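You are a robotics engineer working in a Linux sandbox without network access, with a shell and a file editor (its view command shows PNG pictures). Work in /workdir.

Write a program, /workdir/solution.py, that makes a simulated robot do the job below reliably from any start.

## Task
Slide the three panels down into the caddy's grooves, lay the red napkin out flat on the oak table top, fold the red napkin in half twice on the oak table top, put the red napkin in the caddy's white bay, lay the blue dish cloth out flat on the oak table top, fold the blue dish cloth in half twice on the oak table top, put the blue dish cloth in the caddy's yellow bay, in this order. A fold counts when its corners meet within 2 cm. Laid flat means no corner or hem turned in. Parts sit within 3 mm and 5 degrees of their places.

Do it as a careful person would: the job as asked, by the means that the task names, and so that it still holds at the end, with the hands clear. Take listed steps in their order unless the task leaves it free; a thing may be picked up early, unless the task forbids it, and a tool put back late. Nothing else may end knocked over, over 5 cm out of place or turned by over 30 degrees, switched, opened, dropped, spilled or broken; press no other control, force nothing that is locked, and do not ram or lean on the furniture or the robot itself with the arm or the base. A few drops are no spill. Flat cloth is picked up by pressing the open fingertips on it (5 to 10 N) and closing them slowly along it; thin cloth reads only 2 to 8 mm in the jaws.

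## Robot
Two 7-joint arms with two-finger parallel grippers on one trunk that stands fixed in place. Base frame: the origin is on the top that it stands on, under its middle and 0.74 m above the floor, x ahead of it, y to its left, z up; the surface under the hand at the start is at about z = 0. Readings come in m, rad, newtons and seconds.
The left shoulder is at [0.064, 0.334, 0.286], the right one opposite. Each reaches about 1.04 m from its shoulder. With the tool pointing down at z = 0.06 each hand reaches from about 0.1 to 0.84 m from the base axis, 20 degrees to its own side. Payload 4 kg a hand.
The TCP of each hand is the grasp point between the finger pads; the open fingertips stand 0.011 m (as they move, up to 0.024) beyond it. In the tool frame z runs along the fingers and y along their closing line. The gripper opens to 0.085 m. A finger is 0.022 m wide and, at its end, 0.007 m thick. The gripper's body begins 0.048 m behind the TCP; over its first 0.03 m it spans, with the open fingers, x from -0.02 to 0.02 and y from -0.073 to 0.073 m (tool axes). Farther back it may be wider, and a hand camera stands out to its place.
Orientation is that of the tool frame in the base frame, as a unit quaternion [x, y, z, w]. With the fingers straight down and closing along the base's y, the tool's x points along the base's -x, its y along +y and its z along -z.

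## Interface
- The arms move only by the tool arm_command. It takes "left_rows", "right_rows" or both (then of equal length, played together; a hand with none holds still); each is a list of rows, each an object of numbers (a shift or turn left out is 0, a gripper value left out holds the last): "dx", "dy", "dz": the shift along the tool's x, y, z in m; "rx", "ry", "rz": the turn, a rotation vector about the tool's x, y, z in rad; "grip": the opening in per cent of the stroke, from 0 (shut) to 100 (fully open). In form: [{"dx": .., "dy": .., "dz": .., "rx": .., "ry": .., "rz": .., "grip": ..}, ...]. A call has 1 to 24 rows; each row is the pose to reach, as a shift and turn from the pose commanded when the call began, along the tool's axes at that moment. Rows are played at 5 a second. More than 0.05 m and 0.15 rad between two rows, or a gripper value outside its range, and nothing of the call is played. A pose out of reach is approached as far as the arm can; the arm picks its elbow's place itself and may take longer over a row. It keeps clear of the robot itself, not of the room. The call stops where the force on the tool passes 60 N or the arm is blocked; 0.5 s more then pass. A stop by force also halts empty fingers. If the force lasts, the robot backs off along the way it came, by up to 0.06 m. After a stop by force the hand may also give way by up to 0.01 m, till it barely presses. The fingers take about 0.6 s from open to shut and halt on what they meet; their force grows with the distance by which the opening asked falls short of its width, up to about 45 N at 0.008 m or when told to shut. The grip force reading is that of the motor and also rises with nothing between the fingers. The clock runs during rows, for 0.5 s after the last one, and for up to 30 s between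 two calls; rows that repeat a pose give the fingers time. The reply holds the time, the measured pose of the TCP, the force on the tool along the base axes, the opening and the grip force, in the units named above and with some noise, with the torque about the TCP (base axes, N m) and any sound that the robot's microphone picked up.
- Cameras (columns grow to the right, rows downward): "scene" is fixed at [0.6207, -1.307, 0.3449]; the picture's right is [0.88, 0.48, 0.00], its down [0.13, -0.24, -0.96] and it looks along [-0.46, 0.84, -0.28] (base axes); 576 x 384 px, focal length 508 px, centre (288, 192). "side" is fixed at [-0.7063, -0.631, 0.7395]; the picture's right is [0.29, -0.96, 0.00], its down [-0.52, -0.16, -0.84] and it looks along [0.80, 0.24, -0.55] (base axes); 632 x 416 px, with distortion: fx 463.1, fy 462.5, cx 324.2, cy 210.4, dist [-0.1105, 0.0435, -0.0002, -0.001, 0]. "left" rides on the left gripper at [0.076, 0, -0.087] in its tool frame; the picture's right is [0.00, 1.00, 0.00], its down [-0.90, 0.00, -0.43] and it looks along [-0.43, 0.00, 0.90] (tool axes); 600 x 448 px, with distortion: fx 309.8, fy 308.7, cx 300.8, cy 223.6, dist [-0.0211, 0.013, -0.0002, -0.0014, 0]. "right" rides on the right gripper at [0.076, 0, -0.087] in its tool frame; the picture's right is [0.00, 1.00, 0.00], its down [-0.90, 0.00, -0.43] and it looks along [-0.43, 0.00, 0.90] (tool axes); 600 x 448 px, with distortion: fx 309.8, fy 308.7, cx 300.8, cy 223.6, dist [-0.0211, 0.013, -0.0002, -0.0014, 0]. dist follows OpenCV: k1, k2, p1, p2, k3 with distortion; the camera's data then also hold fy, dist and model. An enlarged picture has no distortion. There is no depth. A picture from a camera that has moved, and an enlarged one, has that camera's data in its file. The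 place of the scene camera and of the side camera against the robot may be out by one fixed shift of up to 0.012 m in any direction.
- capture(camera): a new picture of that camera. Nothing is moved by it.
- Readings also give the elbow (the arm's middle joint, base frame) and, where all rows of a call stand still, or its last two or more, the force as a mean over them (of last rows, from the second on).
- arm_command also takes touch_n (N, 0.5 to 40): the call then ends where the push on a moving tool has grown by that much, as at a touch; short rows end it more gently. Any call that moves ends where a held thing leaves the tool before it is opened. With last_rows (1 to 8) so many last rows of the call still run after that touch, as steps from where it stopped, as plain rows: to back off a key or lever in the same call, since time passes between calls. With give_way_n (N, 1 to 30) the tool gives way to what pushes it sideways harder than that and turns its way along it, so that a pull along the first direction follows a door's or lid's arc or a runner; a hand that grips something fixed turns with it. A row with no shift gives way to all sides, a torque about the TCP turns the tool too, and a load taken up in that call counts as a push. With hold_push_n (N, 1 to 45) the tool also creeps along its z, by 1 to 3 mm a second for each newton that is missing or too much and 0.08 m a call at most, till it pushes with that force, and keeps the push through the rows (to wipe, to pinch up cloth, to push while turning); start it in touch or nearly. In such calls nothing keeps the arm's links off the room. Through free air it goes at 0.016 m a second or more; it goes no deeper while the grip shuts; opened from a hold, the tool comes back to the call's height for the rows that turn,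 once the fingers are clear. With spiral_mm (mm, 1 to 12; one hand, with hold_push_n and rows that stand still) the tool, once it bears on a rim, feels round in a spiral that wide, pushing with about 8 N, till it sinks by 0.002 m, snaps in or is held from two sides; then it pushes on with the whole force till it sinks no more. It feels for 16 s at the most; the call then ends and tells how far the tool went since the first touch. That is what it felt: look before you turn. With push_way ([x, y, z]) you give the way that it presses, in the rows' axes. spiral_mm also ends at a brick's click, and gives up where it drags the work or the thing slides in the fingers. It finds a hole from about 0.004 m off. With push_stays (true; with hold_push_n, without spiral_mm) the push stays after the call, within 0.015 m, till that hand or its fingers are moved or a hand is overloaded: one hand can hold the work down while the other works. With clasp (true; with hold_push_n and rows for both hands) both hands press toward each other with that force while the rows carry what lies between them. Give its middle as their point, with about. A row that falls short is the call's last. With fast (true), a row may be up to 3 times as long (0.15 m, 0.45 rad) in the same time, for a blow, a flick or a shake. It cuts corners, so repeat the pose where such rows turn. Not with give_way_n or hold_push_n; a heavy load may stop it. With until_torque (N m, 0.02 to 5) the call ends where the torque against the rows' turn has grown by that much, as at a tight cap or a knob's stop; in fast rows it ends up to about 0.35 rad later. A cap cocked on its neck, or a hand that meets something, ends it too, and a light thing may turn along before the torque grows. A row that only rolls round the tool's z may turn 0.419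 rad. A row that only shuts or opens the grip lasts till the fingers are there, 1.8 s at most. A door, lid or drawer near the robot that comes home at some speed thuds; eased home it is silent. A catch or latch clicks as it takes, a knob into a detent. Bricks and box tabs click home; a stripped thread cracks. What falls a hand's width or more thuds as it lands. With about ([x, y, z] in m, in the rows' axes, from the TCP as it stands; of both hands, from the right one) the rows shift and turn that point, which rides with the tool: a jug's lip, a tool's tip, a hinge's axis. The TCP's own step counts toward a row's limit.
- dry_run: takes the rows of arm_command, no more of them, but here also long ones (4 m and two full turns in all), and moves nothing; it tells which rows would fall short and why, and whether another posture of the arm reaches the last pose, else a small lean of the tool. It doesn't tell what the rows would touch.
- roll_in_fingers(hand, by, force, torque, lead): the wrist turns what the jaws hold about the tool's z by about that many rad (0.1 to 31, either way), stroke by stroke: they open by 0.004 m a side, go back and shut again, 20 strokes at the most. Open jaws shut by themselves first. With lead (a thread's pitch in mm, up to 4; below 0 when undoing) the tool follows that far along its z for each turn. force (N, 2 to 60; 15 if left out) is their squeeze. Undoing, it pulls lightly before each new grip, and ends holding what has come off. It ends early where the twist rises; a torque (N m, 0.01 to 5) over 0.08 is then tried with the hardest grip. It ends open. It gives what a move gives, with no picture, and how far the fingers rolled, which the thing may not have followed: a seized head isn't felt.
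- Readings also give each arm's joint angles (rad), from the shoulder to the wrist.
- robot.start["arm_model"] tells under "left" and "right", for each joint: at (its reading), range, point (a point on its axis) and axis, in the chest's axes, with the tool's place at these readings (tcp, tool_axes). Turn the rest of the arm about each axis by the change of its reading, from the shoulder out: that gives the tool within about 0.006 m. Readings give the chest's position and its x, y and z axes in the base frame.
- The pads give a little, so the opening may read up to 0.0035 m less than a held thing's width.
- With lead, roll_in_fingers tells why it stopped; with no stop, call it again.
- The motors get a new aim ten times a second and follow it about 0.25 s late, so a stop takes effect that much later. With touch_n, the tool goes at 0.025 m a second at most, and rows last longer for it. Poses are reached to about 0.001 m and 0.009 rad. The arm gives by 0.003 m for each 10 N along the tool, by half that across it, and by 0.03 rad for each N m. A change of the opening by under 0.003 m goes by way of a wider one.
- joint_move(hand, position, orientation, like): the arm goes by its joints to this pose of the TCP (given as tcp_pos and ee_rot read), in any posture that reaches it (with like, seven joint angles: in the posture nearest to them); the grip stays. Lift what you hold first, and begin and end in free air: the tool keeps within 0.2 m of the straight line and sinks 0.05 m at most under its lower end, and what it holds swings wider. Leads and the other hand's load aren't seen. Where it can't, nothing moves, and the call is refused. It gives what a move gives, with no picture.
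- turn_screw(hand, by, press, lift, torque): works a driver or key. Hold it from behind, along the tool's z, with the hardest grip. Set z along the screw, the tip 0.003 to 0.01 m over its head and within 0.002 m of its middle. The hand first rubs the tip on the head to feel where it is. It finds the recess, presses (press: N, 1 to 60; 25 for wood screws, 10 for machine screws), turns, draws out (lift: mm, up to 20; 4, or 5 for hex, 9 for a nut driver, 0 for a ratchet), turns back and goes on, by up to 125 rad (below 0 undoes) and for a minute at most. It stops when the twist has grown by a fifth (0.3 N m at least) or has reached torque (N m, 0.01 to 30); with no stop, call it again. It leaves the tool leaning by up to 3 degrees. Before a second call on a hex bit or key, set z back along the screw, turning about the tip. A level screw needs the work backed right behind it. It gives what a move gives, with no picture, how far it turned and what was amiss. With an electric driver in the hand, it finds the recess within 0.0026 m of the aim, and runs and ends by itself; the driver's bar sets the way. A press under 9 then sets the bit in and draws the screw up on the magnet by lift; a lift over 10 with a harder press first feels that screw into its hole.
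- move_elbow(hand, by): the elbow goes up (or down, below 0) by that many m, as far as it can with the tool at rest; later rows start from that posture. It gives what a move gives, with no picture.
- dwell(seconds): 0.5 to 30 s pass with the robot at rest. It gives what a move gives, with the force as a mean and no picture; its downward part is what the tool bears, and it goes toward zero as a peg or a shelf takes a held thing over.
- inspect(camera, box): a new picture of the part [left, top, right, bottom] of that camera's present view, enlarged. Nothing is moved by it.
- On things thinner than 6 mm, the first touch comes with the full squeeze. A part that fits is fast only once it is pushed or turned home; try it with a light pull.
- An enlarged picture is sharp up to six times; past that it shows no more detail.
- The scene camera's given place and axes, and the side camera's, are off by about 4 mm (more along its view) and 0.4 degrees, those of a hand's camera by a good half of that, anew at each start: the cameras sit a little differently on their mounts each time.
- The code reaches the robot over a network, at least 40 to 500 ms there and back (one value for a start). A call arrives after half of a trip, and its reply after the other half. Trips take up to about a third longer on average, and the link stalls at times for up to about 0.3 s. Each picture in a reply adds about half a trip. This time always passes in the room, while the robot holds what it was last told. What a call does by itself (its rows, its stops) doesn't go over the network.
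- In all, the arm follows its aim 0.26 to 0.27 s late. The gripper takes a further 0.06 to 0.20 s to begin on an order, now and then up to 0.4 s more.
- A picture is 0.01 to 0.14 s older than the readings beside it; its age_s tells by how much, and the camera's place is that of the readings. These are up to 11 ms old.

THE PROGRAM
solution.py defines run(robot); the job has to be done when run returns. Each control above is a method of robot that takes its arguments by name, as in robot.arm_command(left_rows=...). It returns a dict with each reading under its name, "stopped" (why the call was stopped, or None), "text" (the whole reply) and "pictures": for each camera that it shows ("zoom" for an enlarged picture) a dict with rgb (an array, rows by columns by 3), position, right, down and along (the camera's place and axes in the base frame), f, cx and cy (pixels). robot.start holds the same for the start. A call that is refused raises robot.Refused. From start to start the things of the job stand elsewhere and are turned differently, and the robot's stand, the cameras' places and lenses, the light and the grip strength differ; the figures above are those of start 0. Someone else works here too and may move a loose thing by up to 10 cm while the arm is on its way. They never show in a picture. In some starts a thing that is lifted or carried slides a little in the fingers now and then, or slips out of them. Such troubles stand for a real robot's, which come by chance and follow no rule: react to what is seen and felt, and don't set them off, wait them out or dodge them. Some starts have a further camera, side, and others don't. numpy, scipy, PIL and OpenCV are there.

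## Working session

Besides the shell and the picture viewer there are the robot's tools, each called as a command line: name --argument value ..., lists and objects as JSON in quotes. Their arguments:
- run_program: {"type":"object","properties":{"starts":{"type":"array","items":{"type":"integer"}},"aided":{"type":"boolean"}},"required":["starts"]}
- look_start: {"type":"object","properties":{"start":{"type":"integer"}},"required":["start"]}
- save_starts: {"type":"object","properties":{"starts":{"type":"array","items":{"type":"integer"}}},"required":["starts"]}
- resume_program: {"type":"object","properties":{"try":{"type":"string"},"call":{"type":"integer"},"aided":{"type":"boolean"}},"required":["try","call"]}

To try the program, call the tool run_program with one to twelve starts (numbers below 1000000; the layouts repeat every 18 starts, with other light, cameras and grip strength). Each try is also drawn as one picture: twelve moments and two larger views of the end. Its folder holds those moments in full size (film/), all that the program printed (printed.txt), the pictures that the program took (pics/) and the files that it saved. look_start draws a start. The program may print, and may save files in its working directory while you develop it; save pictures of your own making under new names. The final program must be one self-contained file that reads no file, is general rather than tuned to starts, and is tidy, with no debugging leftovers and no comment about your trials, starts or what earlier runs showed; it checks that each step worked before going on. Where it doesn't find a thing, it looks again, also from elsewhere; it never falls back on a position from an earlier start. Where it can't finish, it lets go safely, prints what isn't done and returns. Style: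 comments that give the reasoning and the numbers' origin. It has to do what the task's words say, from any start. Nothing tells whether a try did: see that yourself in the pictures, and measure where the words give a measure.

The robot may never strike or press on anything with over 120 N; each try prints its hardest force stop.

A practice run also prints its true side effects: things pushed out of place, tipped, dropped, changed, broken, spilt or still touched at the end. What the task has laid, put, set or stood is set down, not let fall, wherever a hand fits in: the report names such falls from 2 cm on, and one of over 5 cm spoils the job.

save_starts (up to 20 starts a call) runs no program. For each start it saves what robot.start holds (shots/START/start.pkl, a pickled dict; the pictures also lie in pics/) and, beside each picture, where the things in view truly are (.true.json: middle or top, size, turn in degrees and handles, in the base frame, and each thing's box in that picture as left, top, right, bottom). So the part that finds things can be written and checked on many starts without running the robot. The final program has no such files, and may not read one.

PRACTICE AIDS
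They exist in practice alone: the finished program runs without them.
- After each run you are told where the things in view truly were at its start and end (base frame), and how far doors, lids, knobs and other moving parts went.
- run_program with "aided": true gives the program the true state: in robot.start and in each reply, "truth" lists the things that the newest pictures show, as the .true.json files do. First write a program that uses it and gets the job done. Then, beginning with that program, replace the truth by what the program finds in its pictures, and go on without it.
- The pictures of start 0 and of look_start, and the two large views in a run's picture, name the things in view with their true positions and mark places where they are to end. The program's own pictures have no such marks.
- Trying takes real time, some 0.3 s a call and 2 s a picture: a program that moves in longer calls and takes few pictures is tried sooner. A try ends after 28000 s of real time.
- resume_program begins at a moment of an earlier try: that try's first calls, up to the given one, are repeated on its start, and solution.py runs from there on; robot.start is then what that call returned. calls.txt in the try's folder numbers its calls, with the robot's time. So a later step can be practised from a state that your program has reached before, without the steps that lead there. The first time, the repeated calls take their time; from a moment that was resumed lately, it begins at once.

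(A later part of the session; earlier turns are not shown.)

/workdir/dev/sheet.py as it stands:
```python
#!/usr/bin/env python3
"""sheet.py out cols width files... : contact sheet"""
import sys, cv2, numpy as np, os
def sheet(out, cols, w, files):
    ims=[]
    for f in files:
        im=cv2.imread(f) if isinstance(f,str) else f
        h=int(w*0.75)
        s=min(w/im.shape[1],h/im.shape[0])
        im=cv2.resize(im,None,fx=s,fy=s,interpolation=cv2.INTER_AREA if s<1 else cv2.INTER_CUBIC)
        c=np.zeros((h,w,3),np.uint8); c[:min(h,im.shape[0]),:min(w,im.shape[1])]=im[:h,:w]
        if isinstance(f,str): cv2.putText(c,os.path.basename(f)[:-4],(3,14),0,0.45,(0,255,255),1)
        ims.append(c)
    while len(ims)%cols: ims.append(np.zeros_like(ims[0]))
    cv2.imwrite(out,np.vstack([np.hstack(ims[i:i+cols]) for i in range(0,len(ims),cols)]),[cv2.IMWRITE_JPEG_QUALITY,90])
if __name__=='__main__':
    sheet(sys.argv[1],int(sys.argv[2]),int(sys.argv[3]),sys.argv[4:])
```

run_program --starts '[84,85,86,87,88,89,90,91,92,93,94,95]'

```text
start 84: the program ran to its end; ended at 861 s after 265 calls; force stops 0; side effects: none; picture: runs/024_start84/film.png
truly, at the start (base frame, m): linen caddy middle [0.197, -0.573, 0.02], turned -85.0 degrees; caddy panel middle [0.064, -0.765, 0.043], turned -4.0 degrees; caddy panel middle [0.061, -0.811, 0.043], turned -4.0 degrees; caddy panel middle [0.058, -0.856, 0.043], turned -4.0 degrees; red napkin middle [0.396, 0.182, 0.012]; oak table top top [0.33, -0.28, 0.0], turned 90.0 degrees; caddy's white bay top [0.099, -0.581, 0.008], turned -85.0 degrees; blue dish cloth middle [0.321, -0.875, 0.015]; caddy's yellow bay top [0.294, -0.565, 0.008], turned -85.0 degrees
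truly, at the end (base frame, m): linen caddy middle [0.197, -0.573, 0.02], turned -85.0 degrees; caddy panel middle [0.064, -0.765, 0.043], turned -4.0 degrees; caddy panel middle [0.061, -0.811, 0.043], turned -4.0 degrees; caddy panel middle [0.058, -0.856, 0.043], turned -4.0 degrees; red napkin middle [0.287, -0.571, 0.014]; oak table top top [0.33, -0.28, 0.0], turned 90.0 degrees; caddy's white bay top [0.099, -0.581, 0.008], turned -85.0 degrees; blue dish cloth middle [0.321, -0.875, 0.015]; caddy's yellow bay top [0.294, -0.565, 0.008], turned -85.0 degrees
truly, parts that move: white praline box right front ear turns from 90 (shut) to 0 (open) degrees: -0 at the start, -0 to -0 on the way, -0 at the end; white praline box right side turns from 90 (shut) to 0 (open) degrees: 0 at the start, 0 to 0 on the way, 0 at the end; door lever turns from 0 (shut) to 40 (open) degrees: -0 at the start, -0 to -0 on the way, -0 at the end

start 85: the program ran to its end; ended at 1090 s after 386 calls; force stops 0; side effects: none; picture: runs/024_start85/film.png
truly, at the start (base frame, m): linen caddy middle [0.209, -0.55, 0.02], turned -83.0 degrees; caddy panel middle [0.077, -0.779, 0.043], turned 4.0 degrees; caddy panel middle [0.081, -0.825, 0.043], turned 4.0 degrees; caddy panel middle [0.084, -0.871, 0.043], turned 4.0 degrees; red napkin middle [0.396, 0.241, 0.015]; oak table top top [0.33, -0.28, 0.0], turned 90.0 degrees; caddy's white bay top [0.112, -0.562, 0.008], turned -83.0 degrees; blue dish cloth middle [0.331, -0.828, 0.02]; caddy's yellow bay top [0.306, -0.538, 0.008], turned -83.0 degrees
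truly, at the end (base frame, m): linen caddy middle [0.209, -0.55, 0.02], turned -83.0 degrees; caddy panel middle [0.077, -0.779, 0.043], turned 4.0 degrees; caddy panel middle [0.081, -0.825, 0.043], turned 4.0 degrees; caddy panel middle [0.084, -0.871, 0.043], turned 4.0 degrees; red napkin middle [0.405, -0.012, 0.002]; oak table top top [0.33, -0.28, 0.0], turned 90.0 degrees; caddy's white bay top [0.112, -0.562, 0.008], turned -83.0 degrees; blue dish cloth middle [0.331, -0.828, 0.02]; caddy's yellow bay top [0.306, -0.538, 0.008], turned -83.0 degrees
truly, parts that move: door lever turns from 0 (shut) to 40 (open) degrees: -0 at the start, -0 to -0 on the way, -0 at the end

start 86: the program ran to its end; ended at 1064 s after 360 calls; force stops 0; side effects: none; picture: runs/024_start86/film.png
truly, at the start (base frame, m): linen caddy middle [0.189, -0.55, 0.02], turned -92.0 degrees; caddy panel middle [0.103, -0.726, 0.043], turned -12.0 degrees; caddy panel middle [0.093, -0.771, 0.043], turned -12.0 degrees; caddy panel middle [0.083, -0.816, 0.043], turned -12.0 degrees; red napkin middle [0.402, 0.253, 0.015]; oak table top top [0.33, -0.28, 0.0], turned 90.0 degrees; caddy's white bay top [0.092, -0.547, 0.008], turned -92.0 degrees; blue dish cloth middle [0.316, -0.839, 0.019]; caddy's yellow bay top [0.287, -0.553, 0.008], turned -92.0 degrees
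truly, at the end (base frame, m): linen caddy middle [0.189, -0.55, 0.02], turned -92.0 degrees; caddy panel middle [0.103, -0.726, 0.043], turned -12.0 degrees; caddy panel middle [0.093, -0.771, 0.043], turned -12.0 degrees; caddy panel middle [0.083, -0.816, 0.043], turned -12.0 degrees; red napkin middle [0.409, -0.014, 0.002]; oak table top top [0.33, -0.28, 0.0], turned 90.0 degrees; caddy's white bay top [0.092, -0.547, 0.008], turned -92.0 degrees; blue dish cloth middle [0.316, -0.839, 0.019]; caddy's yellow bay top [0.287, -0.553, 0.008], turned -92.0 degrees
truly, parts that move: door lever turns from 0 (shut) to 40 (open) degrees: -0 at the start, -0 to -0 on the way, -0 at the end

start 87: the program ran to its end; ended at 772 s after 266 calls; force stops 0; side effects: none; picture: runs/024_start87/film.png
truly, at the start (base frame, m): linen caddy middle [0.165, -0.578, 0.02], turned -84.0 degrees; caddy panel middle [0.089, -0.768, 0.043], turned -14.0 degrees; caddy panel middle [0.078, -0.813, 0.043], turned -14.0 degrees; caddy panel middle [0.067, -0.858, 0.043], turned -14.0 degrees; red napkin middle [0.377, 0.233, 0.015]; oak table top top [0.33, -0.28, 0.0], turned 90.0 degrees; caddy's white bay top [0.068, -0.587, 0.008], turned -84.0 degrees; blue dish cloth middle [0.369, -0.843, 0.024]; caddy's yellow bay top [0.262, -0.568, 0.008], turned -84.0 degrees
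truly, at the end (base frame, m): linen caddy middle [0.165, -0.578, 0.02], turned -84.0 degrees; caddy panel middle [0.089, -0.768, 0.043], turned -14.0 degrees; caddy panel middle [0.078, -0.813, 0.043], turned -14.0 degrees; caddy panel middle [0.067, -0.858, 0.043], turned -14.0 degrees; red napkin middle [0.254, -0.574, 0.015]; oak table top top [0.33, -0.28, 0.0], turned 90.0 degrees; caddy's white bay top [0.068, -0.587, 0.008], turned -84.0 degrees; blue dish cloth middle [0.369, -0.843, 0.024]; caddy's yellow bay top [0.262, -0.568, 0.008], turned -84.0 degrees
truly, parts that move: white praline box inner wall turns from 90 (shut) to 0 (open) degrees: 0 at the start, 0 to 0 on the way, 0 at the end; white praline box front wall turns from 90 (shut) to 0 (open) degrees: -0 at the start, -0 to -0 on the way, -0 at the end; white praline box right front ear turns from 90 (shut) to 0 (open) degrees: -0 at the start, -0 to -0 on the way, -0 at the end; white praline box wall top turns from 90 (shut) to 0 (open) degrees: -0 at the start, -0 to -0 on the way, -0 at the end; white praline box right side turns from 90 (shut) to 0 (open) degrees: 0 at the start, 0 to 0 on the way, 0 at the end; white praline box back wall turns from 90 (shut) to 0 (open) degrees: -0 at the start, -0 to -0 on the way, -0 at the end; door lever turns from 0 (shut) to 40 (open) degrees: -0 at the start, -0 to -0 on the way, -0 at the end

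start 88: the program ran to its end; ended at 804 s after 283 calls; force stops 0; side effects: none; picture: runs/024_start88/film.png
truly, at the start (base frame, m): linen caddy middle [0.244, -0.529, 0.02], turned 94.0 degrees; caddy panel middle [0.063, -0.76, 0.043], turned -5.0 degrees; caddy panel middle [0.059, -0.806, 0.043], turned -5.0 degrees; caddy panel middle [0.054, -0.851, 0.043], turned -5.0 degrees; red napkin middle [0.365, 0.313, 0.015]; oak table top top [0.33, -0.28, 0.0], turned 90.0 degrees; caddy's white bay top [0.341, -0.522, 0.008], turned 94.0 degrees; blue dish cloth middle [0.331, -0.828, 0.02]; caddy's yellow bay top [0.146, -0.535, 0.008], turned 94.0 degrees
truly, at the end (base frame, m): linen caddy middle [0.244, -0.529, 0.02], turned 94.0 degrees; caddy panel middle [0.063, -0.76, 0.043], turned -5.0 degrees; caddy panel middle [0.059, -0.806, 0.043], turned -5.0 degrees; caddy panel middle [0.054, -0.851, 0.043], turned -5.0 degrees; red napkin middle [0.337, -0.532, 0.015]; oak table top top [0.33, -0.28, 0.0], turned 90.0 degrees; caddy's white bay top [0.341, -0.522, 0.008], turned 94.0 degrees; blue dish cloth middle [0.331, -0.828, 0.02]; caddy's yellow bay top [0.146, -0.535, 0.008], turned 94.0 degrees
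truly, parts that move: white praline box right front ear turns from 90 (shut) to 0 (open) degrees: -0 at the start, -0 to -0 on the way, -0 at the end; white praline box right side turns from 90 (shut) to 0 (open) degrees: 0 at the start, 0 to 0 on the way, 0 at the end; door lever turns from 0 (shut) to 40 (open) degrees: -0 at the start, -0 to -0 on the way, -0 at the end

start 89: the program ran to its end; ended at 1065 s after 363 calls; force stops 0; side effects: none; picture: runs/024_start89/film.png
truly, at the start (base frame, m): linen caddy middle [0.203, -0.545, 0.02], turned 104.0 degrees; caddy panel middle [0.079, -0.748, 0.043], turned 7.0 degrees; caddy panel middle [0.085, -0.793, 0.043], turned 7.0 degrees; caddy panel middle [0.09, -0.839, 0.043], turned 7.0 degrees; red napkin middle [0.287, 0.281, 0.014]; oak table top top [0.33, -0.28, 0.0], turned 90.0 degrees; caddy's white bay top [0.298, -0.521, 0.008], turned 104.0 degrees; blue dish cloth middle [0.331, -0.828, 0.02]; caddy's yellow bay top [0.109, -0.569, 0.008], turned 104.0 degrees
truly, at the end (base frame, m): linen caddy middle [0.203, -0.545, 0.02], turned 104.0 degrees; caddy panel middle [0.079, -0.748, 0.043], turned 7.0 degrees; caddy panel middle [0.085, -0.793, 0.043], turned 7.0 degrees; caddy panel middle [0.09, -0.839, 0.043], turned 7.0 degrees; red napkin middle [0.403, -0.004, 0.002]; oak table top top [0.33, -0.28, 0.0], turned 90.0 degrees; caddy's white bay top [0.298, -0.521, 0.008], turned 104.0 degrees; blue dish cloth middle [0.331, -0.828, 0.02]; caddy's yellow bay top [0.109, -0.569, 0.008], turned 104.0 degrees
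truly, parts that move: door lever turns from 0 (shut) to 40 (open) degrees: -0 at the start, -0 to -0 on the way, -0 at the end; white praline box front wall turns from 90 (shut) to 0 (open) degrees: -0 at the start, -0 to -0 on the way, -0 at the end; white praline box right side turns from 90 (shut) to 0 (open) degrees: 0 at the start, 0 to 0 on the way, 0 at the end; white praline box right front ear turns from 90 (shut) to 0 (open) degrees: -0 at the start, -0 to -0 on the way, -0 at the end; white praline box wall top turns from 90 (shut) to 0 (open) degrees: -0 at the start, -0 to -0 on the way, -0 at the end; white praline box inner wall turns from 90 (shut) to 0 (open) degrees: 0 at the start, 0 to 0 on the way, 0 at the end; white praline box back wall turns from 90 (shut) to 0 (open) degrees: -0 at the start, -0 to -0 on the way, -0 at the end

start 90: the program ran to its end; ended at 723 s after 228 calls; force stops 0; side effects: none; picture: runs/024_start90/film.png
truly, at the start (base frame, m): linen caddy middle [0.188, -0.547, 0.02], turned -83.0 degrees; caddy panel middle [0.091, -0.759, 0.043], turned -19.0 degrees; caddy panel middle [0.076, -0.802, 0.043], turned -19.0 degrees; caddy panel middle [0.062, -0.846, 0.043], turned -19.0 degrees; red napkin middle [0.369, 0.272, 0.014]; oak table top top [0.33, -0.28, 0.0], turned 90.0 degrees; caddy's white bay top [0.092, -0.56, 0.008], turned -83.0 degrees; blue dish cloth middle [0.403, -0.829, 0.019]; caddy's yellow bay top [0.285, -0.535, 0.008], turned -83.0 degrees
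truly, at the end (base frame, m): linen caddy middle [0.188, -0.547, 0.02], turned -83.0 degrees; caddy panel middle [0.091, -0.759, 0.043], turned -19.0 degrees; caddy panel middle [0.076, -0.802, 0.043], turned -19.0 degrees; caddy panel middle [0.062, -0.846, 0.043], turned -19.0 degrees; red napkin middle [0.28, -0.556, 0.013]; oak table top top [0.33, -0.28, 0.0], turned 90.0 degrees; caddy's white bay top [0.092, -0.56, 0.008], turned -83.0 degrees; blue dish cloth middle [0.403, -0.829, 0.019]; caddy's yellow bay top [0.285, -0.535, 0.008], turned -83.0 degrees
truly, parts that move: door lever turns from 0 (shut) to 40 (open) degrees: -0 at the start, -0 to -0 on the way, -0 at the end

start 91: the program ran to its end; ended at 766 s after 244 calls; force stops 0; side effects: none; picture: runs/024_start91/film.png
truly, at the start (base frame, m): linen caddy middle [0.19, -0.547, 0.02], turned -84.0 degrees; caddy panel middle [0.091, -0.776, 0.043], turned 9.0 degrees; caddy panel middle [0.099, -0.821, 0.043], turned 9.0 degrees; caddy panel middle [0.106, -0.867, 0.043], turned 9.0 degrees; red napkin middle [0.362, 0.302, 0.015]; oak table top top [0.33, -0.28, 0.0], turned 90.0 degrees; caddy's white bay top [0.093, -0.557, 0.008], turned -84.0 degrees; blue dish cloth middle [0.375, -0.843, 0.019]; caddy's yellow bay top [0.287, -0.537, 0.008], turned -84.0 degrees
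truly, at the end (base frame, m): linen caddy middle [0.19, -0.547, 0.02], turned -84.0 degrees; caddy panel middle [0.091, -0.776, 0.043], turned 9.0 degrees; caddy panel middle [0.099, -0.821, 0.043], turned 9.0 degrees; caddy panel middle [0.106, -0.867, 0.043], turned 9.0 degrees; red napkin middle [0.278, -0.52, 0.026]; oak table top top [0.33, -0.28, 0.0], turned 90.0 degrees; caddy's white bay top [0.093, -0.557, 0.008], turned -84.0 degrees; blue dish cloth middle [0.375, -0.843, 0.019]; caddy's yellow bay top [0.287, -0.537, 0.008], turned -84.0 degrees
truly, parts that move: white praline box left side turns from 90 (shut) to 0 (open) degrees: 0 at the start, 0 to 0 on the way, 0 at the end; white praline box left front ear turns from 90 (shut) to 0 (open) degrees: -0 at the start, -0 to -0 on the way, -0 at the end; white praline box inner wall turns from 90 (shut) to 0 (open) degrees: 0 at the start, 0 to 0 on the way, 0 at the end; white praline box wall top turns from 90 (shut) to 0 (open) degrees: -0 at the start, -0 to -0 on the way, -0 at the end; white praline box front wall turns from 90 (shut) to 0 (open) degrees: -0 at the start, -0 to -0 on the way, -0 at the end; white praline box right front ear turns from 90 (shut) to 0 (open) degrees: -0 at the start, -0 to -0 on the way, -0 at the end; white praline box lid flap turns from 90 (shut) to 0 (open) degrees: 0 at the start, 0 to 0 on the way, 0 at the end

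start 92: the program ran to its end; ended at 1056 s after 371 calls; force stops 0; side effects: none; picture: runs/024_start92/film.png
truly, at the start (base frame, m): linen caddy middle [0.202, -0.557, 0.02], turned -81.0 degrees; caddy panel middle [0.105, -0.768, 0.043], turned -2.0 degrees; caddy panel middle [0.103, -0.814, 0.043], turned -2.0 degrees; caddy panel middle [0.102, -0.86, 0.043], turned -2.0 degrees; red napkin middle [0.389, 0.311, 0.014]; oak table top top [0.33, -0.28, 0.0], turned 90.0 degrees; caddy's white bay top [0.106, -0.572, 0.008], turned -81.0 degrees; blue dish cloth middle [0.336, -0.821, 0.017]; caddy's yellow bay top [0.299, -0.543, 0.008], turned -81.0 degrees
truly, at the end (base frame, m): linen caddy middle [0.202, -0.557, 0.02], turned -81.0 degrees; caddy panel middle [0.105, -0.768, 0.043], turned -2.0 degrees; caddy panel middle [0.103, -0.814, 0.043], turned -2.0 degrees; caddy panel middle [0.102, -0.86, 0.043], turned -2.0 degrees; red napkin middle [0.41, -0.008, 0.007]; oak table top top [0.33, -0.28, 0.0], turned 90.0 degrees; caddy's white bay top [0.106, -0.572, 0.008], turned -81.0 degrees; blue dish cloth middle [0.336, -0.821, 0.017]; caddy's yellow bay top [0.299, -0.543, 0.008], turned -81.0 degrees
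truly, parts that move: white praline box front wall turns from 90 (shut) to 0 (open) degrees: -0 at the start, -0 to -0 on the way, -0 at the end; white praline box inner wall turns from 90 (shut) to 0 (open) degrees: 0 at the start, 0 to 0 on the way, 0 at the end; white praline box right front ear turns from 90 (shut) to 0 (open) degrees: -0 at the start, -0 to -0 on the way, -0 at the end; white praline box right side turns from 90 (shut) to 0 (open) degrees: 0 at the start, 0 to 0 on the way, 0 at the end; white praline box back wall turns from 90 (shut) to 0 (open) degrees: -0 at the start, -0 to -0 on the way, -0 at the end; door lever turns from 0 (shut) to 40 (open) degrees: -0 at the start, -0 to -0 on the way, -0 at the end

start 93: the program ran to its end; ended at 957 s after 366 calls; force stops 0; side effects: none; picture: runs/024_start93/film.png
truly, at the start (base frame, m): linen caddy middle [0.165, -0.546, 0.02], turned -90.0 degrees; caddy panel middle [0.071, -0.73, 0.043], turned 18.0 degrees; caddy panel middle [0.085, -0.774, 0.043], turned 18.0 degrees; caddy panel middle [0.099, -0.818, 0.043], turned 18.0 degrees; red napkin middle [0.329, 0.259, 0.014]; oak table top top [0.33, -0.23, 0.0], turned 90.0 degrees; caddy's white bay top [0.068, -0.547, 0.008], turned -90.0 degrees; blue dish cloth middle [0.364, -0.823, 0.017]; caddy's yellow bay top [0.263, -0.546, 0.008], turned -90.0 degrees
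truly, at the end (base frame, m): linen caddy middle [0.165, -0.546, 0.02], turned -90.0 degrees; caddy panel middle [0.071, -0.73, 0.043], turned 18.0 degrees; caddy panel middle [0.085, -0.774, 0.043], turned 18.0 degrees; caddy panel middle [0.099, -0.818, 0.043], turned 18.0 degrees; red napkin middle [0.263, -0.519, 0.026]; oak table top top [0.33, -0.23, 0.0], turned 90.0 degrees; caddy's white bay top [0.068, -0.547, 0.008], turned -90.0 degrees; blue dish cloth middle [0.364, -0.823, 0.017]; caddy's yellow bay top [0.263, -0.546, 0.008], turned -90.0 degrees
truly, parts that move: door lever turns from 0 (shut) to 40 (open) degrees: -0 at the start, -0 to -0 on the way, -0 at the end

start 94: the program ran to its end; ended at 862 s after 298 calls; force stops 0; side effects: none; picture: runs/024_start94/film.png
truly, at the start (base frame, m): linen caddy middle [0.175, -0.536, 0.02], turned -83.0 degrees; caddy panel middle [0.088, -0.745, 0.043], turned -21.0 degrees; caddy panel middle [0.071, -0.788, 0.043], turned -21.0 degrees; caddy panel middle [0.054, -0.831, 0.043], turned -21.0 degrees; red napkin middle [0.37, 0.282, 0.018]; oak table top top [0.33, -0.28, 0.0], turned 90.0 degrees; caddy's white bay top [0.078, -0.548, 0.008], turned -83.0 degrees; blue dish cloth middle [0.343, -0.813, 0.019]; caddy's yellow bay top [0.272, -0.523, 0.008], turned -83.0 degrees
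truly, at the end (base frame, m): linen caddy middle [0.175, -0.536, 0.02], turned -83.0 degrees; caddy panel middle [0.088, -0.745, 0.043], turned -21.0 degrees; caddy panel middle [0.071, -0.788, 0.043], turned -21.0 degrees; caddy panel middle [0.054, -0.831, 0.043], turned -21.0 degrees; red napkin middle [0.269, -0.524, 0.015]; oak table top top [0.33, -0.28, 0.0], turned 90.0 degrees; caddy's white bay top [0.078, -0.548, 0.008], turned -83.0 degrees; blue dish cloth middle [0.343, -0.813, 0.019]; caddy's yellow bay top [0.272, -0.523, 0.008], turned -83.0 degrees
truly, parts that move: door lever turns from 0 (shut) to 40 (open) degrees: -0 at the start, -0 to -0 on the way, -0 at the end

start 95: the program ran to its end; ended at 971 s after 322 calls; force stops 0; side effects: none; picture: runs/024_start95/film.png
truly, at the start (base frame, m): linen caddy middle [0.187, -0.562, 0.02], turned -96.0 degrees; caddy panel middle [0.079, -0.748, 0.043], turned 7.0 degrees; caddy panel middle [0.084, -0.794, 0.043], turned 7.0 degrees; caddy panel middle [0.089, -0.84, 0.043], turned 7.0 degrees; red napkin middle [0.417, 0.29, 0.013]; oak table top top [0.33, -0.28, 0.0], turned 90.0 degrees; caddy's white bay top [0.09, -0.551, 0.008], turned -96.0 degrees; blue dish cloth middle [0.31, -0.805, 0.022]; caddy's yellow bay top [0.284, -0.573, 0.008], turned -96.0 degrees
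truly, at the end (base frame, m): linen caddy middle [0.187, -0.562, 0.02], turned -96.0 degrees; caddy panel middle [0.079, -0.748, 0.043], turned 7.0 degrees; caddy panel middle [0.084, -0.794, 0.043], turned 7.0 degrees; caddy panel middle [0.089, -0.84, 0.043], turned 7.0 degrees; red napkin middle [0.465, 0.024, 0.004]; oak table top top [0.33, -0.28, 0.0], turned 90.0 degrees; caddy's white bay top [0.09, -0.551, 0.008], turned -96.0 degrees; blue dish cloth middle [0.31, -0.805, 0.022]; caddy's yellow bay top [0.284, -0.573, 0.008], turned -96.0 degrees
truly, parts that move: door lever turns from 0 (shut) to 40 (open) degrees: -0 at the start, -0 to -0 on the way, -0 at the end
```

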